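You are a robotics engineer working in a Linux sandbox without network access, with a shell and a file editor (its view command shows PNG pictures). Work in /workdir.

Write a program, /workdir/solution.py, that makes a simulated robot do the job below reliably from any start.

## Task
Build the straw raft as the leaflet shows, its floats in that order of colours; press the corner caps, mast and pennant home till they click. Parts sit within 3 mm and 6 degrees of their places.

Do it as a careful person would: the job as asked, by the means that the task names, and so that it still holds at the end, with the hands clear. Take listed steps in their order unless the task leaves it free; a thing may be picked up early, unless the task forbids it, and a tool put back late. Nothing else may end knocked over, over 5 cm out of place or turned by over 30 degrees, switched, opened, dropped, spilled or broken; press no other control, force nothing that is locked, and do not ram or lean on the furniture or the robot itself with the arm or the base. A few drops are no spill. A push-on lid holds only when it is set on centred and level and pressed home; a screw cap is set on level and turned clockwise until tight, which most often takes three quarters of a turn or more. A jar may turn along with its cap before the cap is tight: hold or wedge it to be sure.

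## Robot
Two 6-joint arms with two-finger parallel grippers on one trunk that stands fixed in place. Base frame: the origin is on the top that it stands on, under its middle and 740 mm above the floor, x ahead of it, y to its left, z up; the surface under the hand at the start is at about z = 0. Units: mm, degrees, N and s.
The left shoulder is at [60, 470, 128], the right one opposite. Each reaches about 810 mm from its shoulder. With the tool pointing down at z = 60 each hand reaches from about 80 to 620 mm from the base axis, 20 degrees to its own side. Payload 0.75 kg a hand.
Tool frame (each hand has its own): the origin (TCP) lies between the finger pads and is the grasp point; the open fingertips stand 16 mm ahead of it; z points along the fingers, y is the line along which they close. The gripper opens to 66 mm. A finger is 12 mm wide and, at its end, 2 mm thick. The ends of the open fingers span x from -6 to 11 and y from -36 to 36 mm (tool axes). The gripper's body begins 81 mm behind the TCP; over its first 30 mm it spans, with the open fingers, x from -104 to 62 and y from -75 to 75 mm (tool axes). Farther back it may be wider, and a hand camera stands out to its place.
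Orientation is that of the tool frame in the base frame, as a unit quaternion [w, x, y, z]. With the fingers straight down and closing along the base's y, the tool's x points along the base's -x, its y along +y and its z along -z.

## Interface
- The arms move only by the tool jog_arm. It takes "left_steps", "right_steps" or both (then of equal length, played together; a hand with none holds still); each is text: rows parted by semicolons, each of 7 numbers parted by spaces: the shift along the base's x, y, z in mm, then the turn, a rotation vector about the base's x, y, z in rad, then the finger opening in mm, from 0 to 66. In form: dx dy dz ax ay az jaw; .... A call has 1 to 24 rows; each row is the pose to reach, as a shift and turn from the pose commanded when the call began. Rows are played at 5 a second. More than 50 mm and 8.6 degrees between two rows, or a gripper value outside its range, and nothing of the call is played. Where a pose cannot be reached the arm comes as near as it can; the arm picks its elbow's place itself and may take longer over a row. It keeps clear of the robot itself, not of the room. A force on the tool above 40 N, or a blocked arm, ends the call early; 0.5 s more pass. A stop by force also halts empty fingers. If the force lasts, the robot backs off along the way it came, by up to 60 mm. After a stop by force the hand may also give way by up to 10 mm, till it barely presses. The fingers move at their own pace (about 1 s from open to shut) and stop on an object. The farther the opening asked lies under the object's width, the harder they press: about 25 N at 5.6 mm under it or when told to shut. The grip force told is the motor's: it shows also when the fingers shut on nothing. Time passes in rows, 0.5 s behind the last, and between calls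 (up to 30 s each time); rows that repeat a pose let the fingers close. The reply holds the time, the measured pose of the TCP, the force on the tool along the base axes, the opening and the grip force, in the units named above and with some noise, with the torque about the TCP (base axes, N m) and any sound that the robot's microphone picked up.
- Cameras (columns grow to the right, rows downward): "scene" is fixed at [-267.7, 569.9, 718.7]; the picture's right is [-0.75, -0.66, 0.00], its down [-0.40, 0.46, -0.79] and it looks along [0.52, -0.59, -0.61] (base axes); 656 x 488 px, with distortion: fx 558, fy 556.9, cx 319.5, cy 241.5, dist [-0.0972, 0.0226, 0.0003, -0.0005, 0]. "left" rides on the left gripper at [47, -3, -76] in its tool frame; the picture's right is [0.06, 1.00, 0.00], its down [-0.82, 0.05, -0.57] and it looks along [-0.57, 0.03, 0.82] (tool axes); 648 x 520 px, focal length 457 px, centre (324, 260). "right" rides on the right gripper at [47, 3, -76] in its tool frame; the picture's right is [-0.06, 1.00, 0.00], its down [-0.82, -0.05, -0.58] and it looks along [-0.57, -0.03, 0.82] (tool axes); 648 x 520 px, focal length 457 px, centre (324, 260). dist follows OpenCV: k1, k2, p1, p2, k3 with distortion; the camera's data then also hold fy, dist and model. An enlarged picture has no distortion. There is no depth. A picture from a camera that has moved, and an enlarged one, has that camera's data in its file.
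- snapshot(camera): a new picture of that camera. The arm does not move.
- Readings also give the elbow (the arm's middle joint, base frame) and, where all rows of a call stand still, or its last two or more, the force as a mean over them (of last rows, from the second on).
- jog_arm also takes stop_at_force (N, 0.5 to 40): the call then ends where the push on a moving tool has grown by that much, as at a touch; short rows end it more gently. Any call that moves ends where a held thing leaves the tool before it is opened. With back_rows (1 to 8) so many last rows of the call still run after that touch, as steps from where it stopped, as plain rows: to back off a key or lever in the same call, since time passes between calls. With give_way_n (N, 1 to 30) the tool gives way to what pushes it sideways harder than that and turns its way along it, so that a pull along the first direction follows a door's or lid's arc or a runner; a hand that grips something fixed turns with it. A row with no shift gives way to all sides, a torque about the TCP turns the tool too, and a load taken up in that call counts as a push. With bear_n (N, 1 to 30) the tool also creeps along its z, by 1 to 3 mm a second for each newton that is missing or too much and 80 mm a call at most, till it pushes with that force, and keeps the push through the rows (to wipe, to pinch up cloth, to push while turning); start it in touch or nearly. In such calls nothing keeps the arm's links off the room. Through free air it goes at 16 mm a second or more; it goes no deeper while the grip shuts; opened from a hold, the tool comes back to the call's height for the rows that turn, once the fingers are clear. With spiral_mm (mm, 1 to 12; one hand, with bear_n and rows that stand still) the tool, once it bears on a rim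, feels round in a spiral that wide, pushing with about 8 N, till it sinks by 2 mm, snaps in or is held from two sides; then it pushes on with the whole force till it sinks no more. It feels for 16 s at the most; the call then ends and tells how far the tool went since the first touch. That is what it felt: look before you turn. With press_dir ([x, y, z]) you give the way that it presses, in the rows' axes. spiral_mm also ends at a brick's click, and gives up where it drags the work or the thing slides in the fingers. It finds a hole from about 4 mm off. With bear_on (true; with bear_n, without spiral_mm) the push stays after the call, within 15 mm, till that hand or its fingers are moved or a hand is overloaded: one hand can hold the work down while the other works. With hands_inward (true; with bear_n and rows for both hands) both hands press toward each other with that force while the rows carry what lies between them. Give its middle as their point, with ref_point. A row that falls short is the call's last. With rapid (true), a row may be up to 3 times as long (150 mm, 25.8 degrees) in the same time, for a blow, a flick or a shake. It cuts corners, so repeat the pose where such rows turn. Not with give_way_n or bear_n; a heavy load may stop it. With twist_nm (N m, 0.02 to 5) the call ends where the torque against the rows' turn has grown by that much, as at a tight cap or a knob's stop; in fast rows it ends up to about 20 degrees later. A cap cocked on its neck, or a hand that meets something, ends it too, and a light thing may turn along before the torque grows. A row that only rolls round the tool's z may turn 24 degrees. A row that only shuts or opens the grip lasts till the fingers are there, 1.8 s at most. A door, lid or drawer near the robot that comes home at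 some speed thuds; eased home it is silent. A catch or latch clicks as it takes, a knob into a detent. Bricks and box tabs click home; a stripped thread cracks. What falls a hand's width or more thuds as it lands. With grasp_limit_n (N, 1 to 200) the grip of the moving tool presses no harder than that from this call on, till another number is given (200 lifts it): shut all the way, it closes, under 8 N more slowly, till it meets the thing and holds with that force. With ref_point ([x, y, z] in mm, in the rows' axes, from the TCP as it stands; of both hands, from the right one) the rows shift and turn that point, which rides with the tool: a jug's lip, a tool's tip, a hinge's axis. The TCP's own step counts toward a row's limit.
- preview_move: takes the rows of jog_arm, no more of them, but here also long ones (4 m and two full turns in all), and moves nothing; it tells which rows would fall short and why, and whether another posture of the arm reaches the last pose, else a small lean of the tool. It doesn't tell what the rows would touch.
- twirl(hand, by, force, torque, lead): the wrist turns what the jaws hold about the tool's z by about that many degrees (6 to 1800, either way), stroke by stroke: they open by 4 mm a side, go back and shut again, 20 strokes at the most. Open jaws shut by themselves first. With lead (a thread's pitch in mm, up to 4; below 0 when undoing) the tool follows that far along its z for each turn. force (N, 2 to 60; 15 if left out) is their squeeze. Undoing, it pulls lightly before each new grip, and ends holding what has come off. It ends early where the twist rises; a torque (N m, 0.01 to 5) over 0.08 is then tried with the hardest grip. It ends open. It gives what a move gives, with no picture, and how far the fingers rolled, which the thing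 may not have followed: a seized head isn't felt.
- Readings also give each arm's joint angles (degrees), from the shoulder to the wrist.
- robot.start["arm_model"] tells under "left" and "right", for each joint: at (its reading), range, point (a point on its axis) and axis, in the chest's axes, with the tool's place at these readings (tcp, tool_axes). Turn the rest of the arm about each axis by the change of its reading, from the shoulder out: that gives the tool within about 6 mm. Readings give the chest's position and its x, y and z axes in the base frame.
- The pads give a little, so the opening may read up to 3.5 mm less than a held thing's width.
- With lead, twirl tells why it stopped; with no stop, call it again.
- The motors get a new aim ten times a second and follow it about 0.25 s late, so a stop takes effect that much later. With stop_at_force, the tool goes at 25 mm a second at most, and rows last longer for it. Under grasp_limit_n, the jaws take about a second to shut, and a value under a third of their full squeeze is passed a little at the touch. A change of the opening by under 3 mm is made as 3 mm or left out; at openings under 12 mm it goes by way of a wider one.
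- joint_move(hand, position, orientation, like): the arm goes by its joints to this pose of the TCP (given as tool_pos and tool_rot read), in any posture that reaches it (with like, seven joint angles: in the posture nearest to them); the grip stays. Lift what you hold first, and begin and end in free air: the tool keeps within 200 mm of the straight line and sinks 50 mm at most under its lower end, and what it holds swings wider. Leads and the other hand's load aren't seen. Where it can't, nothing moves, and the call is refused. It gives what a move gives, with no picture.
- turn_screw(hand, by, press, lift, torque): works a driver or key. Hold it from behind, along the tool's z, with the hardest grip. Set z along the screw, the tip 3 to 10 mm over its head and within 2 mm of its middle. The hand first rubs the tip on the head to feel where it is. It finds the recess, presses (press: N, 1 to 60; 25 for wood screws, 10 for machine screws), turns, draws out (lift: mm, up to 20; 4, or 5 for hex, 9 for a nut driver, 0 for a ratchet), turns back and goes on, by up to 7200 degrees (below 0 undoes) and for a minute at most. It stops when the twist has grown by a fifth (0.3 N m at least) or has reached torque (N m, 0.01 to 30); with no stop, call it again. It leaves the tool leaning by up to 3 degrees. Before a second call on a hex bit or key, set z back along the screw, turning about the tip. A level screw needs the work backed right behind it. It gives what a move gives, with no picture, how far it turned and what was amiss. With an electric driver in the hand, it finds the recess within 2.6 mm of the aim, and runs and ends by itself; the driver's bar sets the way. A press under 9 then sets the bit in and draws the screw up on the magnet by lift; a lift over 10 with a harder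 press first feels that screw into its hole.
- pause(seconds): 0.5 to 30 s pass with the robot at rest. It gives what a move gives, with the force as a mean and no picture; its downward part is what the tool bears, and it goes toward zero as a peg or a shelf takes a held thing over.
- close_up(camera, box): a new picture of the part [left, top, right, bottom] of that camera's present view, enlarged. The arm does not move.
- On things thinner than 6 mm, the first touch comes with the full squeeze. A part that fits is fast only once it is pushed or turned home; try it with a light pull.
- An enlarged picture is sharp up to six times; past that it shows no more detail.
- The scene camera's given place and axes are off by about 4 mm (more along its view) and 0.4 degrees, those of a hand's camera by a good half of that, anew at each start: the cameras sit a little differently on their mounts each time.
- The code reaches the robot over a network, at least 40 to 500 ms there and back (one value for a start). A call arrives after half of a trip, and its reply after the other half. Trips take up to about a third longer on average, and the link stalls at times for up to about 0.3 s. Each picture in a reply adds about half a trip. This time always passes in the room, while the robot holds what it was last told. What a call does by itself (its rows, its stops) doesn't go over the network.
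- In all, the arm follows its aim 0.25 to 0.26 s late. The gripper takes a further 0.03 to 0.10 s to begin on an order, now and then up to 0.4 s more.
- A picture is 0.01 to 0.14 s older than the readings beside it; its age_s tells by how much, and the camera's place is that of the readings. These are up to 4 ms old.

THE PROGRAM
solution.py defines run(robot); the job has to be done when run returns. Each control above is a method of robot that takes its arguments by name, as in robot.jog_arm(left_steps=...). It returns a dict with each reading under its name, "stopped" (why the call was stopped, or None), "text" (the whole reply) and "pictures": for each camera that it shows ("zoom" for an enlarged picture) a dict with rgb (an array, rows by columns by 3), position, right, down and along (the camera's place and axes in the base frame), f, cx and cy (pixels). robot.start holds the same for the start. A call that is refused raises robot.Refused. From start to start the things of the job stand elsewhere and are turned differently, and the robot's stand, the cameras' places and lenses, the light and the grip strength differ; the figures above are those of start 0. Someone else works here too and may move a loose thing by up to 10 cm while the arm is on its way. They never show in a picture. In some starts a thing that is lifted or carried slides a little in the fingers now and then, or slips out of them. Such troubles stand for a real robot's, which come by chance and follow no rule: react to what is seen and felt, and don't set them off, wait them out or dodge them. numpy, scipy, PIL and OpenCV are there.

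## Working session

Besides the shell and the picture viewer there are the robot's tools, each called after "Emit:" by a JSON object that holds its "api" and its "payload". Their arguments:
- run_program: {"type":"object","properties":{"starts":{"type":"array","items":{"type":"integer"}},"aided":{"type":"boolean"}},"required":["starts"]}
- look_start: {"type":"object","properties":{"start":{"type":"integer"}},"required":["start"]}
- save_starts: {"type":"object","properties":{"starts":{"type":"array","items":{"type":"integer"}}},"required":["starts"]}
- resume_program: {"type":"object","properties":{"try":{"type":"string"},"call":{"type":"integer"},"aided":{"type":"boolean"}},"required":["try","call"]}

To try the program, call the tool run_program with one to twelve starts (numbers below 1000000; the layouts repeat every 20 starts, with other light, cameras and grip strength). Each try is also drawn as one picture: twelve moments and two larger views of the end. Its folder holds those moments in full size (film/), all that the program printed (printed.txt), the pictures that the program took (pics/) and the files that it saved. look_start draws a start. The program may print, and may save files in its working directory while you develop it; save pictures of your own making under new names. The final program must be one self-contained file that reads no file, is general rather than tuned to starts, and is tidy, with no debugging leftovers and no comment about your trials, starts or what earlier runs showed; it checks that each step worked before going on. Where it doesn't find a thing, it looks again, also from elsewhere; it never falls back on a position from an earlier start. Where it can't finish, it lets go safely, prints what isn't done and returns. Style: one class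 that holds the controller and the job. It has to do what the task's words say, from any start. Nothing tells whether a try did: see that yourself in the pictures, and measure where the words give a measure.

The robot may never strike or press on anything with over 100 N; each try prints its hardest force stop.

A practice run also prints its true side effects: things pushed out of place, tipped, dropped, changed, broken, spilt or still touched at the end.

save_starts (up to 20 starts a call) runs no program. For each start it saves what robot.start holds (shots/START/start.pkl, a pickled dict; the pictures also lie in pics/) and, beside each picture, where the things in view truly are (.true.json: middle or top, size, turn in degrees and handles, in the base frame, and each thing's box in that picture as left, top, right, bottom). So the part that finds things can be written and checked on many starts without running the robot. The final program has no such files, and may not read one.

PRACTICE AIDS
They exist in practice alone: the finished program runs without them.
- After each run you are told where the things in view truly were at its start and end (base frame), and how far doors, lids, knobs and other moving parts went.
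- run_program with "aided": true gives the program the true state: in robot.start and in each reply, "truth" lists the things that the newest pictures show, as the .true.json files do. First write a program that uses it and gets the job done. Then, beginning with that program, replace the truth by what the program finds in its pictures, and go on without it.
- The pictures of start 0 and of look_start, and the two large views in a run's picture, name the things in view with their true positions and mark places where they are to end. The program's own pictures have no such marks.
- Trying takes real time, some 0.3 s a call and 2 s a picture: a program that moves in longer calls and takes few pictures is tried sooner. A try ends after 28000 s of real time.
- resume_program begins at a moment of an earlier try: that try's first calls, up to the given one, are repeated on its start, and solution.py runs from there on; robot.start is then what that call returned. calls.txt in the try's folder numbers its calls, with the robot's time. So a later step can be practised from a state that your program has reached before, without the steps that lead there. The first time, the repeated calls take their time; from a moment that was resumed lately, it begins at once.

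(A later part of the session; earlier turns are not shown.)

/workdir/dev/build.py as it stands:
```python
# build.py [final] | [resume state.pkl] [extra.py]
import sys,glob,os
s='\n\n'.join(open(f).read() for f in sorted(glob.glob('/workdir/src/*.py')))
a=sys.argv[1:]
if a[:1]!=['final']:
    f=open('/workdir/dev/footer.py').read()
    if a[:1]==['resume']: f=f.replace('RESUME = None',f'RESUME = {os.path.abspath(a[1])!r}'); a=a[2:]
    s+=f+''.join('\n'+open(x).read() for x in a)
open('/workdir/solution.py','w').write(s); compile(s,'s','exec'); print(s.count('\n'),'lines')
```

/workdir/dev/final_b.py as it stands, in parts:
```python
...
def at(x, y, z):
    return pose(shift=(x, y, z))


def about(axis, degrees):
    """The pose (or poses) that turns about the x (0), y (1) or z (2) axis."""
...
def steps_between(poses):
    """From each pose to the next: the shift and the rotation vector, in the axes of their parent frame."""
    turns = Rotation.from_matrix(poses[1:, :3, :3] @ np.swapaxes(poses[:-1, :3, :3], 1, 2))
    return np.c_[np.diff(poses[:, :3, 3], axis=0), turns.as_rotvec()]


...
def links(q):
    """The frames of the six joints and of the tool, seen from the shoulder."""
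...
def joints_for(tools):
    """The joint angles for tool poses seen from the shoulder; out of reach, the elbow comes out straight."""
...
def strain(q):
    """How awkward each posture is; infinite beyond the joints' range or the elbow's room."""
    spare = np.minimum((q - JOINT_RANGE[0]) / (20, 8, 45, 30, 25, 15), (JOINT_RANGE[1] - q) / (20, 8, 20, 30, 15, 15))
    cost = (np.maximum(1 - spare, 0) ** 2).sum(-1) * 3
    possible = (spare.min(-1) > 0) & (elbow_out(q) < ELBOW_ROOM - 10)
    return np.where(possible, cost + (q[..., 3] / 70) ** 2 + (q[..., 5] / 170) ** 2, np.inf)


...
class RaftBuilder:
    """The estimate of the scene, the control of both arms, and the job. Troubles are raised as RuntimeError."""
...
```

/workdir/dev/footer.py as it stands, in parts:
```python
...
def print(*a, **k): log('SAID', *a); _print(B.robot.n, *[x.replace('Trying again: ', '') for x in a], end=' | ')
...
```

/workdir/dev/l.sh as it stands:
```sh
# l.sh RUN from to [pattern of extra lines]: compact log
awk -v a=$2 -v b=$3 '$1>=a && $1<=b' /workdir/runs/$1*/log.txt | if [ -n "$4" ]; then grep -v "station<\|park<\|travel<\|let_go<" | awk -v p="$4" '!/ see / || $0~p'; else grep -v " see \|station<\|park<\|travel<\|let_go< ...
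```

Emit:
{"api": "run_program", "payload": {"starts": [127,132,133,134,135,136,137,138,159,153,158,141]}}

```text
start 127: the program ran to its end; ended at 1075 s after 896 calls; force stops 0; side effects: none; picture: runs/031_start127/film.png
truly, at the start (base frame, mm): red float middle [295.0, 250.0, 23.0], turned -90.0 degrees; yellow float middle [381.0, 250.0, 23.0], turned -90.0 degrees; blue float middle [252.0, 250.0, 23.0], turned -90.0 degrees; blue float middle [424.0, 250.0, 23.0], turned -90.0 degrees; yellow float middle [467.0, 250.0, 23.0], turned -90.0 degrees; red float middle [338.0, 250.0, 23.0], turned -90.0 degrees; green clamp bar middle [385.0, -155.0, 27.0], turned -90.0 degrees; green clamp bar middle [385.0, -205.0, 27.0], turned -90.0 degrees; brown deck middle [385.0, -268.0, 28.0], turned 0.0 degrees; orange life ring middle [124.0, -36.0, 6.0], turned -42.0 degrees; striped sail middle [435.0, -330.0, 54.0], turned 0.0 degrees; black corner cap middle [349.0, 129.0, 18.0], turned -176.0 degrees; black corner cap middle [196.0, -31.0, 9.0], turned -118.0 degrees; black corner cap middle [182.0, 194.0, 9.0], turned -123.0 degrees; black corner cap middle [254.0, -158.0, 18.0], turned 86.0 degrees; purple mast middle [340.0, -335.0, 84.0], turned -90.0 degrees
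truly, at the end (base frame, mm): red float middle [315.0, 2.0, 23.0], turned -90.0 degrees; yellow float middle [341.0, 1.0, 23.0], turned -90.0 degrees; blue float middle [367.0, 2.0, 23.0], turned -90.0 degrees; blue float middle [393.0, 1.0, 23.0], turned -90.0 degrees; yellow float middle [419.0, 1.0, 23.0], turned -90.0 degrees; red float middle [445.0, 1.0, 23.0], turned -90.0 degrees; green clamp bar middle [379.0, -91.0, 40.0], turned -90.0 degrees; green clamp bar middle [380.0, 91.0, 40.0], turned 90.0 degrees; brown deck middle [379.0, 0.0, 49.0], turned -90.0 degrees; orange life ring middle [379.0, 45.0, 49.0], turned 34.0 degrees; striped sail middle [379.0, -25.0, 125.0], turned 88.0 degrees; black corner cap middle [467.0, 91.0, 47.0], turned -176.0 degrees; black corner cap middle [467.0, -91.0, 47.0], turned -147.0 degrees; black corner cap middle [293.0, 92.0, 47.0], turned -122.0 degrees; black corner cap middle [293.0, -90.0, 47.0], turned 82.0 degrees; purple mast middle [379.0, -25.0, 119.0], turned -8.0 degrees
Trying again: the mast was not gripped.
The parts measure up to 0.9 mm and 1.6 degrees from their places.
The raft is built.

start 132: the program ran to its end; ended at 1148 s after 977 calls; force stops 0; side effects: none; picture: runs/031_start132/film.png
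truly, at the start (base frame, mm): red float middle [295.0, 250.0, 23.0], turned -90.0 degrees; yellow float middle [381.0, 250.0, 23.0], turned -90.0 degrees; blue float middle [252.0, 250.0, 23.0], turned -90.0 degrees; blue float middle [424.0, 250.0, 23.0], turned -90.0 degrees; yellow float middle [467.0, 250.0, 23.0], turned -90.0 degrees; red float middle [338.0, 250.0, 23.0], turned -90.0 degrees; green clamp bar middle [385.0, -155.0, 27.0], turned -90.0 degrees; green clamp bar middle [351.0, -423.0, 10.0], turned 97.0 degrees; brown deck middle [411.0, -272.0, 28.0], turned -177.0 degrees; orange life ring middle [97.0, -30.0, 6.0], turned -100.0 degrees; striped sail middle [435.0, -330.0, 54.0], turned 0.0 degrees; black corner cap middle [216.0, 19.0, 9.0], turned 95.0 degrees; black corner cap middle [396.0, -190.0, 18.0], turned 154.0 degrees; black corner cap middle [214.0, -338.0, 9.0], turned 158.0 degrees; black corner cap middle [195.0, -21.0, 9.0], turned -107.0 degrees; purple mast middle [340.0, -335.0, 84.0], turned -90.0 degrees
truly, at the end (base frame, mm): red float middle [315.0, 1.0, 23.0], turned -90.0 degrees; yellow float middle [341.0, 1.0, 23.0], turned -90.0 degrees; blue float middle [393.0, 1.0, 23.0], turned -90.0 degrees; blue float middle [367.0, 1.0, 23.0], turned -90.0 degrees; yellow float middle [419.0, 0.0, 23.0], turned 90.0 degrees; red float middle [444.0, 2.0, 23.0], turned -90.0 degrees; green clamp bar middle [380.0, -91.0, 40.0], turned -90.0 degrees; green clamp bar middle [379.0, 91.0, 40.0], turned 90.0 degrees; brown deck middle [379.0, 0.0, 49.0], turned -90.0 degrees; orange life ring middle [378.0, 44.0, 49.0], turned -21.0 degrees; striped sail middle [380.0, -25.0, 125.0], turned 88.0 degrees; black corner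 cap middle [466.0, 92.0, 47.0], turned 68.0 degrees; black corner cap middle [467.0, -90.0, 47.0], turned 162.0 degrees; black corner cap middle [293.0, -90.0, 47.0], turned 170.0 degrees; black corner cap middle [292.0, 92.0, 47.0], turned -87.0 degrees; purple mast middle [379.0, -25.0, 119.0], turned -104.0 degrees
The parts measure up to 1.2 mm and 1.9 degrees from their places.
The raft is built.

start 133: the program ran to its end; ended at 1239 s after 1050 calls; force stops 0; side effects: none; picture: runs/031_start133/film.png
truly, at the start (base frame, mm): red float middle [295.0, 350.0, 23.0], turned -90.0 degrees; yellow float middle [381.0, 350.0, 23.0], turned -90.0 degrees; blue float middle [252.0, 350.0, 23.0], turned -90.0 degrees; blue float middle [424.0, 350.0, 23.0], turned -90.0 degrees; yellow float middle [467.0, 350.0, 23.0], turned -90.0 degrees; red float middle [338.0, 350.0, 23.0], turned -90.0 degrees; green clamp bar middle [240.0, 57.0, 19.0], turned 172.0 degrees; green clamp bar middle [385.0, -105.0, 27.0], turned -90.0 degrees; brown deck middle [385.0, -168.0, 28.0], turned 0.0 degrees; orange life ring middle [240.0, -313.0, 6.0], turned 36.0 degrees; striped sail middle [435.0, -230.0, 54.0], turned 0.0 degrees; black corner cap middle [195.0, 18.0, 9.0], turned 171.0 degrees; black corner cap middle [152.0, -158.0, 9.0], turned -46.0 degrees; black corner cap middle [192.0, 339.0, 9.0], turned 49.0 degrees; black corner cap middle [509.0, 6.0, 9.0], turned -43.0 degrees; purple mast middle [340.0, -235.0, 84.0], turned -90.0 degrees
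truly, at the end (base frame, mm): red float middle [312.0, 100.0, 23.0], turned -90.0 degrees; yellow float middle [416.0, 101.0, 23.0], turned -90.0 degrees; blue float middle [390.0, 100.0, 23.0], turned -89.0 degrees; blue float middle [364.0, 100.0, 23.0], turned -90.0 degrees; yellow float middle [338.0, 100.0, 23.0], turned -90.0 degrees; red float middle [442.0, 101.0, 23.0], turned -90.0 degrees; green clamp bar middle [375.0, 191.0, 40.0], turned -89.0 degrees; green clamp bar middle [377.0, 9.0, 40.0], turned -89.0 degrees; brown deck middle [376.0, 99.0, 49.0], turned -90.0 degrees; orange life ring middle [375.0, 143.0, 49.0], turned -25.0 degrees; striped sail middle [377.0, 74.0, 125.0], turned 90.0 degrees; black corner cap middle [463.0, 192.0, 47.0], turned -144.0 degrees; black corner cap middle [291.0, 8.0, 47.0], turned -54.0 degrees; black corner cap middle [289.0, 190.0, 47.0], turned 68.0 degrees; black corner cap middle [465.0, 10.0, 47.0], turned -86.0 degrees; purple mast middle [376.0, 74.0, 119.0], turned -36.0 degrees
Trying again: the cap has not clicked.
Trying again: the cap has not clicked.
Trying again: the cap has not clicked.
Trying again: the sail sits 0.4 mm and 4 degrees off.
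The parts measure up to 1.3 mm and 1.2 degrees from their places.
The raft is built.

start 134: the program ran to its end; ended at 924 s after 929 calls; force stops 0; side effects: none; picture: runs/031_start134/film.png
truly, at the start (base frame, mm): red float middle [245.0, 300.0, 23.0], turned -90.0 degrees; yellow float middle [331.0, 300.0, 23.0], turned -90.0 degrees; blue float middle [202.0, 300.0, 23.0], turned -90.0 degrees; blue float middle [374.0, 300.0, 23.0], turned -90.0 degrees; yellow float middle [417.0, 300.0, 23.0], turned -90.0 degrees; red float middle [288.0, 300.0, 23.0], turned -90.0 degrees; green clamp bar middle [335.0, -105.0, 27.0], turned -90.0 degrees; green clamp bar middle [335.0, -155.0, 27.0], turned -90.0 degrees; brown deck middle [410.0, -374.0, 16.0], turned 151.0 degrees; orange life ring middle [162.0, -283.0, 10.0], turned -136.0 degrees; striped sail middle [385.0, -280.0, 54.0], turned 0.0 degrees; black corner cap middle [104.0, -128.0, 9.0], turned -52.0 degrees; black corner cap middle [155.0, -138.0, 9.0], turned 103.0 degrees; black corner cap middle [151.0, -78.0, 9.0], turned 107.0 degrees; black corner cap middle [177.0, 63.0, 18.0], turned -122.0 degrees; purple mast middle [290.0, -285.0, 84.0], turned -90.0 degrees
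truly, at the end (base frame, mm): red float middle [393.0, 52.0, 23.0], turned -89.0 degrees; yellow float middle [290.0, 51.0, 23.0], turned -90.0 degrees; blue float middle [342.0, 53.0, 23.0], turned -90.0 degrees; blue float middle [316.0, 52.0, 23.0], turned -90.0 degrees; yellow float middle [368.0, 53.0, 23.0], turned -90.0 degrees; red float middle [264.0, 52.0, 23.0], turned -89.0 degrees; green clamp bar middle [327.0, 142.0, 40.0], turned -90.0 degrees; green clamp bar middle [329.0, -40.0, 40.0], turned -90.0 degrees; brown deck middle [328.0, 51.0, 49.0], turned -89.0 degrees; orange life ring middle [328.0, 95.0, 49.0], turned 134.0 degrees; striped sail middle [328.0, 27.0, 125.0], turned 89.0 degrees; black corner cap middle [243.0, -40.0, 47.0], turned -70.0 degrees; black corner cap middle [417.0, -38.0, 47.0], turned 88.0 degrees; black corner cap middle [415.0, 144.0, 47.0], turned 143.0 degrees; black corner cap middle [241.0, 142.0, 47.0], turned -110.0 degrees; purple mast middle [328.0, 26.0, 119.0], turned -98.0 degrees
Trying again: the bar caught 17 mm above its seat.
Trying again: the cap caught 10 mm above its seat.
The parts measure up to 1.1 mm and 1.2 degrees from their places.
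The raft is built.

start 135: the program ran to its end; ended at 420 s after 383 calls; force stops 0; side effects: none; picture: runs/031_start135/film.png
truly, at the start (base frame, mm): red float middle [295.0, 250.0, 23.0], turned -90.0 degrees; yellow float middle [381.0, 250.0, 23.0], turned -90.0 degrees; blue float middle [252.0, 250.0, 23.0], turned -90.0 degrees; blue float middle [424.0, 250.0, 23.0], turned -90.0 degrees; yellow float middle [467.0, 250.0, 23.0], turned -90.0 degrees; red float middle [338.0, 250.0, 23.0], turned -90.0 degrees; green clamp bar middle [200.0, -334.0, 17.0], turned 87.0 degrees; green clamp bar middle [339.0, -168.0, 27.0], turned -66.0 degrees; brown deck middle [385.0, -268.0, 28.0], turned 0.0 degrees; orange life ring middle [135.0, -141.0, 6.0], turned 84.0 degrees; striped sail middle [435.0, -330.0, 54.0], turned 0.0 degrees; black corner cap middle [212.0, -25.0, 9.0], turned -73.0 degrees; black corner cap middle [203.0, 80.0, 9.0], turned 64.0 degrees; black corner cap middle [178.0, 248.0, 9.0], turned 24.0 degrees; black corner cap middle [201.0, -279.0, 9.0], turned -102.0 degrees; purple mast middle [340.0, -335.0, 84.0], turned -90.0 degrees
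truly, at the end (base frame, mm): red float middle [315.0, 0.0, 23.0], turned -90.0 degrees; yellow float middle [341.0, 0.0, 23.0], turned -90.0 degrees; blue float middle [367.0, 0.0, 23.0], turned -90.0 degrees; blue float middle [393.0, 1.0, 23.0], turned -90.0 degrees; yellow float middle [419.0, 1.0, 23.0], turned -90.0 degrees; red float middle [445.0, 2.0, 23.0], turned -90.0 degrees; green clamp bar middle [102.0, -314.0, 10.0], turned 82.0 degrees; green clamp bar middle [380.0, 91.0, 40.0], turned -90.0 degrees; brown deck middle [385.0, -268.0, 28.0], turned 0.0 degrees; orange life ring middle [135.0, -141.0, 6.0], turned 84.0 degrees; striped sail middle [435.0, -330.0, 54.0], turned 0.0 degrees; black corner cap middle [212.0, -25.0, 9.0], turned -73.0 degrees; black corner cap middle [203.0, 80.0, 9.0], turned 64.0 degrees; black corner cap middle [201.0, -279.0, 9.0], turned -102.0 degrees; purple mast middle [340.0, -335.0, 84.0], turned -90.0 degrees; pink pennant middle [250.0, -254.0, 21.0], turned -90.0 degrees
Trying again: the bar is no longer where it was.
Trying again: the right arm was stopped: out of reach.
Trying again: the right arm was stopped: out of reach.
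Trying again: the right arm was stopped: out of reach.
Trying again: the right arm was stopped: out of reach.
Trying again: the right arm was stopped: out of reach.
Trying again: the right arm was stopped: out of reach.
Trying again: the right arm was stopped: out of reach.
Trying again: the right arm was stopped: out of reach.
Trying again: the right arm was stopped: out of reach.
Trying again: the right arm was stopped: out of reach.
Trying again: the right arm was stopped: out of reach.
Trying again: the right arm was stopped: out of reach.
Trying again: the right arm was stopped: out of reach.
Stopped: the bar would not go in.
Not done: bar, cap, cap, cap, cap, deck, ring, mast, sail, pennant.

start 136: the program ran to its end; ended at 978 s after 889 calls; force stops 0; side effects: none; picture: runs/031_start136/film.png
truly, at the start (base frame, mm): red float middle [195.0, 250.0, 23.0], turned -90.0 degrees; yellow float middle [281.0, 250.0, 23.0], turned -90.0 degrees; blue float middle [152.0, 250.0, 23.0], turned -90.0 degrees; blue float middle [324.0, 250.0, 23.0], turned -90.0 degrees; yellow float middle [367.0, 250.0, 23.0], turned -90.0 degrees; red float middle [238.0, 250.0, 23.0], turned -90.0 degrees; green clamp bar middle [285.0, -155.0, 27.0], turned -90.0 degrees; green clamp bar middle [60.0, -198.0, 15.0], turned -86.0 degrees; brown deck middle [285.0, -268.0, 28.0], turned 0.0 degrees; orange life ring middle [152.0, -160.0, 15.0], turned -90.0 degrees; striped sail middle [335.0, -330.0, 54.0], turned 0.0 degrees; black corner cap middle [93.0, 4.0, 9.0], turned 52.0 degrees; black corner cap middle [101.0, -62.0, 9.0], turned 150.0 degrees; black corner cap middle [59.0, -135.0, 9.0], turned 45.0 degrees; black corner cap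 middle [133.0, 81.0, 18.0], turned 120.0 degrees; purple mast middle [240.0, -335.0, 84.0], turned -90.0 degrees
truly, at the end (base frame, mm): red float middle [344.0, 1.0, 23.0], turned -90.0 degrees; yellow float middle [318.0, 1.0, 23.0], turned -90.0 degrees; blue float middle [292.0, 1.0, 23.0], turned -90.0 degrees; blue float middle [266.0, 0.0, 23.0], turned -90.0 degrees; yellow float middle [239.0, 1.0, 23.0], turned -90.0 degrees; red float middle [214.0, 0.0, 23.0], turned -90.0 degrees; green clamp bar middle [278.0, -91.0, 40.0], turned -90.0 degrees; green clamp bar middle [278.0, 91.0, 40.0], turned 90.0 degrees; brown deck middle [277.0, -1.0, 49.0], turned -90.0 degrees; orange life ring middle [277.0, 43.0, 49.0], turned -107.0 degrees; striped sail middle [277.0, -26.0, 125.0], turned 93.0 degrees; black corner cap middle [191.0, 91.0, 47.0], turned -10.0 degrees; black corner cap middle [192.0, -91.0, 47.0], turned -135.0 degrees; black corner cap middle [366.0, -90.0, 47.0], turned 17.0 degrees; black corner cap middle [365.0, 92.0, 47.0], turned 145.0 degrees; purple mast middle [277.0, -26.0, 119.0], turned 142.0 degrees
Trying again: the deck caught 13 mm above its seat.
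The parts measure up to 1.9 mm and 3.3 degrees from their places.
The raft is built.

start 137: the program ran to its end; ended at 1060 s after 861 calls; force stops 0; side effects: none; picture: runs/031_start137/film.png
truly, at the start (base frame, mm): red float middle [245.0, 300.0, 23.0], turned -90.0 degrees; yellow float middle [331.0, 300.0, 23.0], turned -90.0 degrees; blue float middle [202.0, 300.0, 23.0], turned -90.0 degrees; blue float middle [374.0, 300.0, 23.0], turned -90.0 degrees; yellow float middle [417.0, 300.0, 23.0], turned -90.0 degrees; red float middle [288.0, 300.0, 23.0], turned -90.0 degrees; green clamp bar middle [335.0, -105.0, 27.0], turned -90.0 degrees; green clamp bar middle [335.0, -155.0, 27.0], turned -90.0 degrees; brown deck middle [276.0, -341.0, 11.0], turned 2.0 degrees; orange life ring middle [196.0, -265.0, 15.0], turned -70.0 degrees; striped sail middle [385.0, -280.0, 54.0], turned 0.0 degrees; black corner cap middle [195.0, 48.0, 18.0], turned 147.0 degrees; black corner cap middle [186.0, -155.0, 18.0], turned 123.0 degrees; black corner cap middle [159.0, 91.0, 9.0], turned 12.0 degrees; black corner cap middle [141.0, -107.0, 9.0], turned -69.0 degrees; purple mast middle [290.0, -285.0, 84.0], turned -90.0 degrees
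truly, at the end (base frame, mm): red float middle [395.0, 51.0, 23.0], turned -90.0 degrees; yellow float middle [291.0, 51.0, 23.0], turned -90.0 degrees; blue float middle [317.0, 50.0, 23.0], turned -90.0 degrees; blue float middle [343.0, 52.0, 23.0], turned -90.0 degrees; yellow float middle [369.0, 51.0, 23.0], turned -90.0 degrees; red float middle [265.0, 52.0, 23.0], turned -90.0 degrees; green clamp bar middle [330.0, 141.0, 40.0], turned -90.0 degrees; green clamp bar middle [330.0, -41.0, 40.0], turned -90.0 degrees; brown deck middle [329.0, 50.0, 49.0], turned -90.0 degrees; orange life ring middle [329.0, 94.0, 49.0], turned -86.0 degrees; striped sail middle [330.0, 25.0, 125.0], turned -91.0 degrees; black corner cap middle [417.0, 141.0, 47.0], turned 174.0 degrees; black corner cap middle [417.0, -41.0, 47.0], turned 100.0 degrees; black corner cap middle [243.0, 142.0, 47.0], turned -26.0 degrees; black corner cap middle [243.0, -40.0, 47.0], turned -86.0 degrees; purple mast middle [329.0, 25.0, 119.0], turned -93.0 degrees
The parts measure up to 1.3 mm and 1.3 degrees from their places.
The raft is built.

start 138: the program ran to its end; ended at 1130 s after 904 calls; force stops 0; side effects: none; picture: runs/031_start138/film.png
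truly, at the start (base frame, mm): red float middle [295.0, 350.0, 23.0], turned -90.0 degrees; yellow float middle [381.0, 350.0, 23.0], turned -90.0 degrees; blue float middle [252.0, 350.0, 23.0], turned -90.0 degrees; blue float middle [424.0, 350.0, 23.0], turned -90.0 degrees; yellow float middle [467.0, 350.0, 23.0], turned -90.0 degrees; red float middle [338.0, 350.0, 23.0], turned -90.0 degrees; green clamp bar middle [302.0, -294.0, 10.0], turned 98.0 degrees; green clamp bar middle [367.0, -53.0, 27.0], turned 77.0 degrees; brown deck middle [385.0, -168.0, 28.0], turned 0.0 degrees; orange life ring middle [233.0, -83.0, 15.0], turned -80.0 degrees; striped sail middle [435.0, -230.0, 54.0], turned 0.0 degrees; black corner cap middle [197.0, 59.0, 9.0], turned 102.0 degrees; black corner cap middle [207.0, 150.0, 9.0], turned -88.0 degrees; black corner cap middle [154.0, -166.0, 9.0], turned 180.0 degrees; purple mast middle [340.0, -235.0, 84.0], turned -90.0 degrees; pink pennant middle [250.0, -154.0, 21.0], turned -90.0 degrees
truly, at the end (base frame, mm): red float middle [315.0, 102.0, 23.0], turned -90.0 degrees; yellow float middle [420.0, 100.0, 23.0], turned -90.0 degrees; blue float middle [393.0, 101.0, 23.0], turned -90.0 degrees; blue float middle [368.0, 101.0, 23.0], turned -90.0 degrees; yellow float middle [342.0, 102.0, 23.0], turned -90.0 degrees; red float middle [445.0, 100.0, 23.0], turned -90.0 degrees; green clamp bar middle [381.0, 9.0, 40.0], turned 90.0 degrees; green clamp bar middle [381.0, 191.0, 40.0], turned 90.0 degrees; brown deck middle [381.0, 99.0, 49.0], turned -90.0 degrees; orange life ring middle [381.0, 143.0, 49.0], turned -60.0 degrees; striped sail middle [381.0, 74.0, 125.0], turned 91.0 degrees; black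 corner cap middle [468.0, 192.0, 47.0], turned 150.0 degrees; black corner cap middle [468.0, 10.0, 47.0], turned 129.0 degrees; black corner cap middle [294.0, 192.0, 47.0], turned -110.0 degrees; black corner cap middle [294.0, 10.0, 47.0], turned 165.0 degrees; purple mast middle [381.0, 74.0, 119.0], turned -108.0 degrees
Trying again: the sail sits 0.3 mm and 5 degrees off.
The parts measure up to 1.1 mm and 1.0 degrees from their places.
The raft is built.

start 159: the program ran to its end; ended at 839 s after 846 calls; force stops 0; side effects: none; picture: runs/031_start159/film.png
truly, at the start (base frame, mm): red float middle [245.0, 300.0, 23.0], turned -90.0 degrees; yellow float middle [331.0, 300.0, 23.0], turned -90.0 degrees; blue float middle [202.0, 300.0, 23.0], turned -90.0 degrees; blue float middle [374.0, 300.0, 23.0], turned -90.0 degrees; yellow float middle [417.0, 300.0, 23.0], turned -90.0 degrees; red float middle [288.0, 300.0, 23.0], turned -90.0 degrees; green clamp bar middle [420.0, -334.0, 13.0], turned -97.0 degrees; green clamp bar middle [194.0, -97.0, 21.0], turned -91.0 degrees; brown deck middle [136.0, -257.0, 16.0], turned -101.0 degrees; orange life ring middle [391.0, -358.0, 6.0], turned 3.0 degrees; striped sail middle [385.0, -280.0, 54.0], turned 0.0 degrees; black corner cap middle [159.0, 279.0, 9.0], turned -4.0 degrees; black corner cap middle [149.0, -19.0, 9.0], turned -30.0 degrees; black corner cap middle [314.0, -218.0, 18.0], turned 163.0 degrees; black corner cap middle [207.0, -59.0, 18.0], turned 8.0 degrees; purple mast middle [290.0, -285.0, 84.0], turned -90.0 degrees
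truly, at the end (base frame, mm): red float middle [394.0, 51.0, 23.0], turned -90.0 degrees; yellow float middle [291.0, 50.0, 23.0], turned -90.0 degrees; blue float middle [343.0, 50.0, 23.0], turned -90.0 degrees; blue float middle [317.0, 51.0, 23.0], turned -90.0 degrees; yellow float middle [369.0, 51.0, 23.0], turned -90.0 degrees; red float middle [265.0, 51.0, 23.0], turned -90.0 degrees; green clamp bar middle [329.0, -41.0, 40.0], turned 90.0 degrees; green clamp bar middle [329.0, 141.0, 40.0], turned 90.0 degrees; brown deck middle [328.0, 49.0, 49.0], turned -90.0 degrees; orange life ring middle [328.0, 93.0, 49.0], turned 33.0 degrees; striped sail middle [328.0, 24.0, 125.0], turned 89.0 degrees; black corner cap middle [243.0, 141.0, 47.0], turned -57.0 degrees; black corner cap middle [417.0, 141.0, 47.0], turned -3.0 degrees; black corner cap middle [243.0, -41.0, 47.0], turned 138.0 degrees; black corner cap middle [417.0, -41.0, 47.0], turned -22.0 degrees; purple mast middle [328.0, 24.0, 119.0], turned -84.0 degrees
The parts measure up to 1.4 mm and 1.2 degrees from their places.
The raft is built.

start 153: the program ran to its end; ended at 1076 s after 936 calls; force stops 0; side effects: none; picture: runs/031_start153/film.png
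truly, at the start (base frame, mm): red float middle [295.0, 350.0, 23.0], turned -90.0 degrees; yellow float middle [381.0, 350.0, 23.0], turned -90.0 degrees; blue float middle [252.0, 350.0, 23.0], turned -90.0 degrees; blue float middle [424.0, 350.0, 23.0], turned -90.0 degrees; yellow float middle [467.0, 350.0, 23.0], turned -90.0 degrees; red float middle [338.0, 350.0, 23.0], turned -90.0 degrees; green clamp bar middle [240.0, 57.0, 19.0], turned 172.0 degrees; green clamp bar middle [385.0, -105.0, 27.0], turned -90.0 degrees; brown deck middle [385.0, -168.0, 28.0], turned 0.0 degrees; orange life ring middle [240.0, -313.0, 6.0], turned 36.0 degrees; striped sail middle [435.0, -230.0, 54.0], turned 0.0 degrees; black corner cap middle [195.0, 18.0, 9.0], turned 171.0 degrees; black corner cap middle [152.0, -158.0, 9.0], turned -46.0 degrees; black corner cap middle [192.0, 339.0, 9.0], turned 49.0 degrees; black corner cap middle [509.0, 6.0, 9.0], turned -43.0 degrees; purple mast middle [340.0, -235.0, 84.0], turned -90.0 degrees
truly, at the end (base frame, mm): red float middle [314.0, 101.0, 23.0], turned -90.0 degrees; yellow float middle [418.0, 101.0, 23.0], turned -90.0 degrees; blue float middle [392.0, 100.0, 23.0], turned -90.0 degrees; blue float middle [366.0, 101.0, 23.0], turned -90.0 degrees; yellow float middle [340.0, 101.0, 23.0], turned -90.0 degrees; red float middle [444.0, 101.0, 23.0], turned -90.0 degrees; green clamp bar middle [379.0, 191.0, 40.0], turned -90.0 degrees; green clamp bar middle [378.0, 9.0, 40.0], turned -90.0 degrees; brown deck middle [378.0, 100.0, 49.0], turned -90.0 degrees; orange life ring middle [378.0, 144.0, 49.0], turned -23.0 degrees; striped sail middle [378.0, 75.0, 125.0], turned -87.0 degrees;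 black corner cap middle [293.0, 192.0, 47.0], turned -162.0 degrees; black corner cap middle [292.0, 10.0, 47.0], turned -54.0 degrees; black corner cap middle [467.0, 192.0, 47.0], turned 65.0 degrees; black corner cap middle [466.0, 10.0, 47.0], turned -1.0 degrees; purple mast middle [378.0, 75.0, 119.0], turned -37.0 degrees
The parts measure up to 1.3 mm and 3.0 degrees from their places.
The raft is built.

start 158: the program ran to its end; ended at 1066 s after 915 calls; force stops 0; side effects: none; picture: runs/031_start158/film.png
truly, at the start (base frame, mm): red float middle [295.0, 350.0, 23.0], turned -90.0 degrees; yellow float middle [381.0, 350.0, 23.0], turned -90.0 degrees; blue float middle [252.0, 350.0, 23.0], turned -90.0 degrees; blue float middle [424.0, 350.0, 23.0], turned -90.0 degrees; yellow float middle [467.0, 350.0, 23.0], turned -90.0 degrees; red float middle [338.0, 350.0, 23.0], turned -90.0 degrees; green clamp bar middle [302.0, -294.0, 10.0], turned 98.0 degrees; green clamp bar middle [367.0, -53.0, 27.0], turned 77.0 degrees; brown deck middle [385.0, -168.0, 28.0], turned 0.0 degrees; orange life ring middle [233.0, -83.0, 15.0], turned -80.0 degrees; striped sail middle [435.0, -230.0, 54.0], turned 0.0 degrees; black corner cap middle [259.0, 219.0, 18.0], turned 135.0 degrees; black corner cap middle [197.0, 59.0, 9.0], turned 102.0 degrees; black corner cap middle [207.0, 150.0, 9.0], turned -88.0 degrees; black corner cap middle [154.0, -166.0, 9.0], turned 180.0 degrees; purple mast middle [340.0, -235.0, 84.0], turned -90.0 degrees
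truly, at the end (base frame, mm): red float middle [315.0, 101.0, 23.0], turned -90.0 degrees; yellow float middle [419.0, 101.0, 23.0], turned 90.0 degrees; blue float middle [393.0, 101.0, 23.0], turned -90.0 degrees; blue float middle [367.0, 101.0, 23.0], turned -90.0 degrees; yellow float middle [341.0, 100.0, 23.0], turned -90.0 degrees; red float middle [445.0, 101.0, 23.0], turned -90.0 degrees; green clamp bar middle [380.0, 9.0, 40.0], turned 90.0 degrees; green clamp bar middle [379.0, 191.0, 40.0], turned 90.0 degrees; brown deck middle [379.0, 99.0, 49.0], turned -90.0 degrees; orange life ring middle [378.0, 143.0, 49.0], turned -49.0 degrees; striped sail middle [380.0, 74.0, 125.0], turned 87.0 degrees; black corner cap middle [293.0, 191.0, 47.0], turned 130.0 degrees; black corner cap middle [467.0, 10.0, 47.0], turned 134.0 degrees; black corner cap middle [467.0, 192.0, 47.0], turned -94.0 degrees; black corner cap middle [293.0, 9.0, 47.0], turned 169.0 degrees; purple mast middle [379.0, 74.0, 119.0], turned -39.0 degrees
The parts measure up to 1.1 mm and 3.2 degrees from their places.
The raft is built.

start 141: the program ran to its end; ended at 1014 s after 886 calls; force stops 0; side effects: none; picture: runs/031_start141/film.png
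truly, at the start (base frame, mm): red float middle [195.0, 250.0, 23.0], turned -90.0 degrees; yellow float middle [281.0, 250.0, 23.0], turned -90.0 degrees; blue float middle [152.0, 250.0, 23.0], turned -90.0 degrees; blue float middle [324.0, 250.0, 23.0], turned -90.0 degrees; yellow float middle [367.0, 250.0, 23.0], turned -90.0 degrees; red float middle [238.0, 250.0, 23.0], turned -90.0 degrees; green clamp bar middle [125.0, -172.0, 19.0], turned -92.0 degrees; green clamp bar middle [285.0, -205.0, 27.0], turned -90.0 degrees; brown deck middle [300.0, -429.0, 11.0], turned 19.0 degrees; orange life ring middle [77.0, 133.0, 6.0], turned 166.0 degrees; striped sail middle [335.0, -330.0, 54.0], turned 0.0 degrees; black corner cap middle [97.0, -225.0, 9.0], turned 32.0 degrees; black corner cap middle [66.0, -134.0, 9.0], turned 127.0 degrees; black corner cap middle [156.0, -317.0, 18.0], turned -167.0 degrees; purple mast middle [240.0, -335.0, 84.0], turned -90.0 degrees; pink pennant middle [150.0, -255.0, 21.0], turned -90.0 degrees
truly, at the end (base frame, mm): red float middle [345.0, 2.0, 23.0], turned -89.0 degrees; yellow float middle [319.0, 0.0, 23.0], turned -90.0 degrees; blue float middle [293.0, 1.0, 23.0], turned 91.0 degrees; blue float middle [267.0, 0.0, 23.0], turned -89.0 degrees; yellow float middle [241.0, 1.0, 23.0], turned -89.0 degrees; red float middle [214.0, 0.0, 23.0], turned -89.0 degrees; green clamp bar middle [279.0, 91.0, 40.0], turned -89.0 degrees; green clamp bar middle [281.0, -91.0, 40.0], turned -89.0 degrees; brown deck middle [280.0, 0.0, 49.0], turned -90.0 degrees; orange life ring middle [279.0, 45.0, 49.0], turned -178.0 degrees; striped sail middle [280.0, -25.0, 125.0], turned 89.0 degrees; black corner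 cap middle [192.0, 90.0, 47.0], turned 58.0 degrees; black corner cap middle [368.0, -90.0, 47.0], turned 87.0 degrees; black corner cap middle [366.0, 92.0, 47.0], turned -128.0 degrees; black corner cap middle [194.0, -92.0, 47.0], turned -117.0 degrees; purple mast middle [280.0, -25.0, 119.0], turned 135.0 degrees
The parts measure up to 1.2 mm and 1.4 degrees from their places.
The raft is built.
```

```bash
cd /workdir
python3 dev/build.py
```

```text
2057 lines
```

Emit:
{"api": "run_program", "payload": {"starts": [135,133,102,104]}}

```text
start 135: the program ran to its end; ended at 923 s after 886 calls; force stops 0; side effects: none; picture: runs/032_start135/film.png
truly, at the start (base frame, mm): red float middle [295.0, 250.0, 23.0], turned -90.0 degrees; yellow float middle [381.0, 250.0, 23.0], turned -90.0 degrees; blue float middle [252.0, 250.0, 23.0], turned -90.0 degrees; blue float middle [424.0, 250.0, 23.0], turned -90.0 degrees; yellow float middle [467.0, 250.0, 23.0], turned -90.0 degrees; red float middle [338.0, 250.0, 23.0], turned -90.0 degrees; green clamp bar middle [200.0, -334.0, 17.0], turned 87.0 degrees; green clamp bar middle [339.0, -168.0, 27.0], turned -66.0 degrees; brown deck middle [385.0, -268.0, 28.0], turned 0.0 degrees; orange life ring middle [135.0, -141.0, 6.0], turned 84.0 degrees; striped sail middle [435.0, -330.0, 54.0], turned 0.0 degrees; black corner cap middle [212.0, -25.0, 9.0], turned -73.0 degrees; black corner cap middle [203.0, 80.0, 9.0], turned 64.0 degrees; black corner cap middle [178.0, 248.0, 9.0], turned 24.0 degrees; black corner cap middle [201.0, -279.0, 9.0], turned -102.0 degrees; purple mast middle [340.0, -335.0, 84.0], turned -90.0 degrees
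truly, at the end (base frame, mm): red float middle [315.0, 1.0, 23.0], turned -90.0 degrees; yellow float middle [341.0, 0.0, 23.0], turned -90.0 degrees; blue float middle [367.0, 1.0, 23.0], turned -90.0 degrees; blue float middle [393.0, 1.0, 23.0], turned -90.0 degrees; yellow float middle [419.0, 1.0, 23.0], turned -90.0 degrees; red float middle [445.0, 1.0, 23.0], turned -90.0 degrees; green clamp bar middle [379.0, -91.0, 40.0], turned 90.0 degrees; green clamp bar middle [379.0, 91.0, 40.0], turned -90.0 degrees; brown deck middle [379.0, 0.0, 49.0], turned -90.0 degrees; orange life ring middle [379.0, 45.0, 49.0], turned 105.0 degrees; striped sail middle [378.0, -25.0, 125.0], turned 88.0 degrees; black corner cap middle [467.0, -90.0, 47.0], turned -56.0 degrees; black corner cap middle [467.0, 92.0, 47.0], turned 90.0 degrees; black corner cap middle [293.0, 92.0, 47.0], turned 26.0 degrees; black corner cap middle [293.0, -90.0, 47.0], turned -89.0 degrees; purple mast middle [379.0, -25.0, 119.0], turned -103.0 degrees
884 The parts measure up to 1.0 mm and 1.4 degrees from their places. | 886 The raft is built. | cpu 70

start 133: the program ran to its end; ended at 1120 s after 946 calls; force stops 0; side effects: none; picture: runs/032_start133/film.png
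truly, at the start (base frame, mm): red float middle [295.0, 350.0, 23.0], turned -90.0 degrees; yellow float middle [381.0, 350.0, 23.0], turned -90.0 degrees; blue float middle [252.0, 350.0, 23.0], turned -90.0 degrees; blue float middle [424.0, 350.0, 23.0], turned -90.0 degrees; yellow float middle [467.0, 350.0, 23.0], turned -90.0 degrees; red float middle [338.0, 350.0, 23.0], turned -90.0 degrees; green clamp bar middle [240.0, 57.0, 19.0], turned 172.0 degrees; green clamp bar middle [385.0, -105.0, 27.0], turned -90.0 degrees; brown deck middle [385.0, -168.0, 28.0], turned 0.0 degrees; orange life ring middle [240.0, -313.0, 6.0], turned 36.0 degrees; striped sail middle [435.0, -230.0, 54.0], turned 0.0 degrees; black corner cap middle [195.0, 18.0, 9.0], turned 171.0 degrees; black corner cap middle [152.0, -158.0, 9.0], turned -46.0 degrees; black corner cap middle [192.0, 339.0, 9.0], turned 49.0 degrees; black corner cap middle [509.0, 6.0, 9.0], turned -43.0 degrees; purple mast middle [340.0, -235.0, 84.0], turned -90.0 degrees
truly, at the end (base frame, mm): red float middle [314.0, 100.0, 23.0], turned -89.0 degrees; yellow float middle [418.0, 101.0, 23.0], turned -89.0 degrees; blue float middle [365.0, 101.0, 23.0], turned -89.0 degrees; blue float middle [391.0, 101.0, 23.0], turned -89.0 degrees; yellow float middle [340.0, 101.0, 23.0], turned -89.0 degrees; red float middle [443.0, 101.0, 23.0], turned -89.0 degrees; green clamp bar middle [378.0, 191.0, 40.0], turned -89.0 degrees; green clamp bar middle [380.0, 9.0, 40.0], turned -89.0 degrees; brown deck middle [380.0, 99.0, 49.0], turned -89.0 degrees; orange life ring middle [379.0, 143.0, 49.0], turned -18.0 degrees; striped sail middle [381.0, 74.0, 125.0], turned 91.0 degrees; black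 corner cap middle [465.0, 192.0, 47.0], turned -143.0 degrees; black corner cap middle [293.0, 8.0, 47.0], turned -52.0 degrees; black corner cap middle [291.0, 190.0, 47.0], turned 44.0 degrees; black corner cap middle [467.0, 10.0, 47.0], turned -81.0 degrees; purple mast middle [380.0, 74.0, 119.0], turned -28.0 degrees
867 the sail sits 0.5 mm and 5 degrees off. | 944 The parts measure up to 1.3 mm and 0.8 degrees from their places. | 946 The raft is built. | cpu 75

start 102: the program ran to its end; ended at 1389 s after 924 calls; force stops 0; side effects: none; picture: runs/032_start102/film.png
truly, at the start (base frame, mm): red float middle [295.0, 350.0, 23.0], turned -90.0 degrees; yellow float middle [381.0, 350.0, 23.0], turned -90.0 degrees; blue float middle [252.0, 350.0, 23.0], turned -90.0 degrees; blue float middle [424.0, 350.0, 23.0], turned -90.0 degrees; yellow float middle [467.0, 350.0, 23.0], turned -90.0 degrees; red float middle [338.0, 350.0, 23.0], turned -90.0 degrees; green clamp bar middle [385.0, -55.0, 27.0], turned -90.0 degrees; green clamp bar middle [385.0, -105.0, 27.0], turned -90.0 degrees; brown deck middle [385.0, -168.0, 28.0], turned 0.0 degrees; orange life ring middle [372.0, -328.0, 6.0], turned 179.0 degrees; striped sail middle [435.0, -230.0, 54.0], turned 0.0 degrees; black corner cap middle [194.0, 352.0, 9.0], turned -159.0 degrees; black corner cap middle [195.0, 44.0, 8.0], turned 83.0 degrees; black corner cap middle [190.0, -148.0, 9.0], turned -33.0 degrees; black corner cap middle [242.0, -231.0, 18.0], turned 65.0 degrees; purple mast middle [340.0, -235.0, 84.0], turned -90.0 degrees
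truly, at the end (base frame, mm): red float middle [315.0, 101.0, 23.0], turned -90.0 degrees; yellow float middle [418.0, 101.0, 23.0], turned -90.0 degrees; blue float middle [367.0, 101.0, 23.0], turned -90.0 degrees; blue float middle [393.0, 100.0, 23.0], turned -90.0 degrees; yellow float middle [341.0, 101.0, 23.0], turned -90.0 degrees; red float middle [445.0, 101.0, 23.0], turned -90.0 degrees; green clamp bar middle [379.0, 190.0, 40.0], turned 90.0 degrees; green clamp bar middle [379.0, 8.0, 40.0], turned -90.0 degrees; brown deck middle [379.0, 99.0, 49.0], turned -90.0 degrees; orange life ring middle [378.0, 143.0, 49.0], turned 114.0 degrees; striped sail middle [379.0, 74.0, 125.0], turned 92.0 degrees; black corner cap middle [467.0, 9.0, 47.0], turned 149.0 degrees; black corner cap middle [293.0, 191.0, 47.0], turned -9.0 degrees; black corner cap middle [467.0, 191.0, 47.0], turned 29.0 degrees; black corner cap middle [293.0, 9.0, 47.0], turned 75.0 degrees; purple mast middle [379.0, 74.0, 119.0], turned -105.0 degrees
635 the right arm was stopped: out of reach. | 922 The parts measure up to 1.1 mm and 1.8 degrees from their places. | 924 The raft is built. | cpu 90

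start 104: the program ran to its end; ended at 1006 s after 966 calls; force stops 0; side effects: none; picture: runs/032_start104/film.png
truly, at the start (base frame, mm): red float middle [295.0, 250.0, 23.0], turned -90.0 degrees; yellow float middle [381.0, 250.0, 23.0], turned -90.0 degrees; blue float middle [252.0, 250.0, 23.0], turned -90.0 degrees; blue float middle [424.0, 250.0, 23.0], turned -90.0 degrees; yellow float middle [467.0, 250.0, 23.0], turned -90.0 degrees; red float middle [338.0, 250.0, 23.0], turned -90.0 degrees; green clamp bar middle [385.0, -155.0, 27.0], turned -90.0 degrees; green clamp bar middle [364.0, -418.0, 10.0], turned -73.0 degrees; brown deck middle [385.0, -268.0, 28.0], turned 0.0 degrees; orange life ring middle [39.0, -154.0, 6.0], turned 60.0 degrees; striped sail middle [435.0, -330.0, 54.0], turned 0.0 degrees; black corner cap middle [157.0, -161.0, 9.0], turned -39.0 degrees; black corner cap middle [190.0, 12.0, 9.0], turned 87.0 degrees; black corner cap middle [425.0, -216.0, 18.0], turned 27.0 degrees; black corner cap middle [155.0, 166.0, 9.0], turned -10.0 degrees; purple mast middle [340.0, -335.0, 84.0], turned -90.0 degrees
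truly, at the end (base frame, mm): red float middle [315.0, 2.0, 23.0], turned -90.0 degrees; yellow float middle [341.0, 1.0, 23.0], turned -89.0 degrees; blue float middle [367.0, 1.0, 23.0], turned 90.0 degrees; blue float middle [393.0, 3.0, 23.0], turned -89.0 degrees; yellow float middle [419.0, 2.0, 23.0], turned -89.0 degrees; red float middle [445.0, 3.0, 23.0], turned -90.0 degrees; green clamp bar middle [380.0, -90.0, 40.0], turned -90.0 degrees; green clamp bar middle [379.0, 92.0, 40.0], turned -90.0 degrees; brown deck middle [379.0, 0.0, 49.0], turned -90.0 degrees; orange life ring middle [378.0, 44.0, 49.0], turned 66.0 degrees; striped sail middle [378.0, -25.0, 125.0], turned 90.0 degrees; black corner cap middle [293.0, -90.0, 47.0], turned -43.0 degrees; black corner cap middle [466.0, 93.0, 47.0], turned 116.0 degrees; black corner cap middle [467.0, -89.0, 47.0], turned 63.0 degrees; black corner cap middle [292.0, 92.0, 47.0], turned 9.0 degrees; purple mast middle [379.0, -25.0, 119.0], turned -100.0 degrees
964 The parts measure up to 1.3 mm and 0.8 degrees from their places. | 966 The raft is built. | cpu 73
```

```bash
cd /workdir && grep -h -B1 -A1 "out of reach" runs/0[2-3]*/log.txt | grep '!!' | cut -c1-260 | sort | uniq | head -12; W=200 bash dev/l.sh 032_start102 618 640; sed -n 305,383p runs/031_start135/calls.txt | awk '{printf "%s:%s%s ", $1, int($2), substr($4,1,1)}'; head -3 runs/031_start135/calls.txt
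```

```text
635   985     !! right hand out of reach, approached as far as the arm can: row 19 (row 19: joint 5 at its end (1 is at the shoulder); short by 7.0 mm and 4.0 degrees)
643   778    !! right hand out of reach, approached as far as the arm can: row 5 (row 5: the arm is stretched; short by 4.0 mm and 4.0 degrees)
665   740     !! right hand out of reach, approached as far as the arm can: row 19 (row 19: joint 5 at its end (1 is at the shoulder); short by 6.0 mm and 4.0 degrees)
703   732    !! right hand out of reach, approached as far as the arm can: row 21 (row 21: joint 5 at its end (1 is at the shoulder); short by 13.0 mm and 3.0 degrees)
619 ease 14: 28/0.6 28/0.8 28/0.9 26/0.8 23/0.7 22/0.7 21/0.6 21/0.9 18/0.1 18/0.8 15/0.2 14/0.4
625 ease 3: 14/0.4 12/0.2s0.7 11/0.3s0.8 10/0.7s1.0 7/0.4s1.0 5/0.5s1.0 2/0.5s1.0
625 ease 2: 2/0.5s1.0
627 !! heard: snap
629 press 58.1F6 57.0F12 55.6F15 55.6F6 55.7F1
634 misfit cap [0. 0. 0.] 0.0
634 insert<598 right cap tcp[294 10 115] lean13 w65.9 f[ 1 2 -6]
634 ADVANCE deck
635 !! right hand out of reach, approached as far as the arm can: row 19 (row 19: joint 5 at its end (1 is at the shoulder); short by 7.0 mm and 4.0 degrees)
635 grasp<634 right deck k0 -> ERR the right arm was stopped: out of reach tcp[ 448 -157 119] lean31 w65.9 f[-14 -8 -1]
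635 SAID Trying again: the right arm was stopped: out of reach.
635 ADVANCE deck
637 ends deck 0.40+0.20 0.30-0.20
305:332j 306:333j 307:334j 308:334j 309:335j 310:336j 311:337j 312:338j 313:338j 314:340j 315:342j 316:342s 317:345j 318:348j 319:348s 320:348s 321:349j 322:350j 323:351j 324:352j 325:352j 326:353s 327:353j 328:354j 329:355j 330:356j 331:357j 332:357j 333:358j 334:359j 335:360j 336:361j 337:361j 338:362j 339:363j 340:364j 341:365j 342:366j 343:368j 344:368s 345:368s 346:372j 347:372s 348:376j 349:377s 350:380j 351:380s 352:385j 353:386j 354:387j 355:388j 356:389j 357:390j 358:390s 359:391j 360:393j 361:393s 362:394j 363:395j 364:395s 365:396j 366:398j 367:398s 368:399j 369:400j 370:400s 371:401j 372:403j 373:403s 374:404j 375:406j 376:406s 377:407j 378:408j 379:408s 380:409j 381:412j 382:418j 383:420j 1 3.6 s jog_arm
2 5.8 s jog_arm
3 5.8 s snapshot
```

```bash
cd /workdir && cat > solution.py <<'E'
def run(robot):
    print(robot.start["text"][:1500])
E
```

```text
(no output)
```

Emit:
{"api": "resume_program", "payload": {"try": "031_start135", "call": 360}}

```text
start 135: the program ran to its end; ended at 393 s after 0 calls; force stops 0; side effects: none; picture: runs/033_start135/film.png
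truly, at the start (base frame, mm): red float middle [295.0, 250.0, 23.0], turned -90.0 degrees; yellow float middle [381.0, 250.0, 23.0], turned -90.0 degrees; blue float middle [252.0, 250.0, 23.0], turned -90.0 degrees; blue float middle [424.0, 250.0, 23.0], turned -90.0 degrees; yellow float middle [467.0, 250.0, 23.0], turned -90.0 degrees; red float middle [338.0, 250.0, 23.0], turned -90.0 degrees; green clamp bar middle [200.0, -334.0, 17.0], turned 87.0 degrees; green clamp bar middle [339.0, -168.0, 27.0], turned -66.0 degrees; brown deck middle [385.0, -268.0, 28.0], turned 0.0 degrees; orange life ring middle [135.0, -141.0, 6.0], turned 84.0 degrees; striped sail middle [435.0, -330.0, 54.0], turned 0.0 degrees; black corner cap middle [212.0, -25.0, 9.0], turned -73.0 degrees; black corner cap middle [203.0, 80.0, 9.0], turned 64.0 degrees; black corner cap middle [178.0, 248.0, 9.0], turned 24.0 degrees; black corner cap middle [201.0, -279.0, 9.0], turned -102.0 degrees; purple mast middle [340.0, -335.0, 84.0], turned -90.0 degrees
truly, at the end (base frame, mm): red float middle [315.0, 0.0, 23.0], turned -90.0 degrees; yellow float middle [341.0, 0.0, 23.0], turned -90.0 degrees; blue float middle [367.0, 0.0, 23.0], turned -90.0 degrees; blue float middle [393.0, 1.0, 23.0], turned -90.0 degrees; yellow float middle [419.0, 1.0, 23.0], turned -90.0 degrees; red float middle [445.0, 2.0, 23.0], turned -90.0 degrees; green clamp bar middle [102.0, -314.0, 10.0], turned 82.0 degrees; green clamp bar middle [380.0, 91.0, 40.0], turned -90.0 degrees; brown deck middle [385.0, -268.0, 28.0], turned 0.0 degrees; orange life ring middle [135.0, -141.0, 6.0], turned 84.0 degrees; striped sail middle [435.0, -330.0, 54.0], turned 0.0 degrees; black corner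 cap middle [212.0, -25.0, 9.0], turned -73.0 degrees; black corner cap middle [203.0, 80.0, 9.0], turned 64.0 degrees; black corner cap middle [178.0, 248.0, 9.0], turned 24.0 degrees; black corner cap middle [201.0, -279.0, 9.0], turned -102.0 degrees; purple mast middle [340.0, -335.0, 84.0], turned -90.0 degrees
t: 393.1
left_tool_pos: [420.2, 218.0, 200.5]
left_tool_rot: [0.066, 0.814, 0.563, -0.13]
left_force: [-1.0, 1.3, 0.3]
left_mean force: [-1.02, 0.59, -0.01]
left_torque: [-0.02, 0.02, 0.05]
left_gripper_width: 65.9
left_grip_force: 0.1
left_joint angles: [27.4, 15.5, 0.0, 76.3, 16.7, 88.6, -83.7]
left_elbow: [182.1, 406.9, 401.0]
right_tool_pos: [84.7, -313.9, 67.5]
right_tool_rot: [0.029, 0.981, -0.022, 0.19]
right_force: [0.5, -4.1, -1.7]
right_mean force: [0.92, -3.5, -0.99]
right_torque: [0.21, 0.05, 0.08]
right_gripper_width: 65.9
right_grip_force: 0.0
right_joint angles: [106.4, -24.1, 0.0, 149.5, -21.7, 66.5, -60.2]
right_elbow: [78.8, -536.0, 426.1]
right joints allow a turn about the tool's z of: [230.0, -110.0]
chest position: [-0.0, 0.0, 128.1]
chest axes: [[1.0, 0.0, 0.0], [0.0, 1.0, 0.0], [0.0, 0.0, 1.0]]
```

```bash
cd /workdir && python3 dev/build.py final >/dev/null && cat >> solution.py <<'E'


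def run(robot):
    import pickle
    print([l for l in robot.start["text"].split("\n") if "reach" in l or "short" in l or "joint angles" in l or "tool_pos" in l])
    b = RaftBuilder(robot); arm = b.arms[1]; dice = np.random.default_rng(1); out = []
    now = links(arm.readings)[-1]
    while len(out) < 500:
        r, a = dice.uniform(90, 260), dice.uniform(-20, 130)
        T = about(2, a) @ at(r, 0, dice.uniform(8, 90) - 128) @ about(2, dice.uniform(0, 360)) @ about(1, 180 + dice.uniform(-45, 45)) @ about(0, dice.uniform(-8, 8))
        q = joints_for(T)
        if not np.isfinite(strain(q)) or np.abs(q - arm.readings).max() > 170: continue
        way = links(np.linspace(arm.readings, q, 2))[-1]
        row = steps_between(way)[0]
        try: rep = robot.preview_move(right_steps=" ".join(f"{x:.5f}" for x in (*row, 30)))
        except robot.Refused as e: rep = {"text": "REFUSED " + str(e)}
        out.append((q, rep["text"]))
    pickle.dump(out, open("probe.pkl", "wb"))
E
```

```text
(no output)
```

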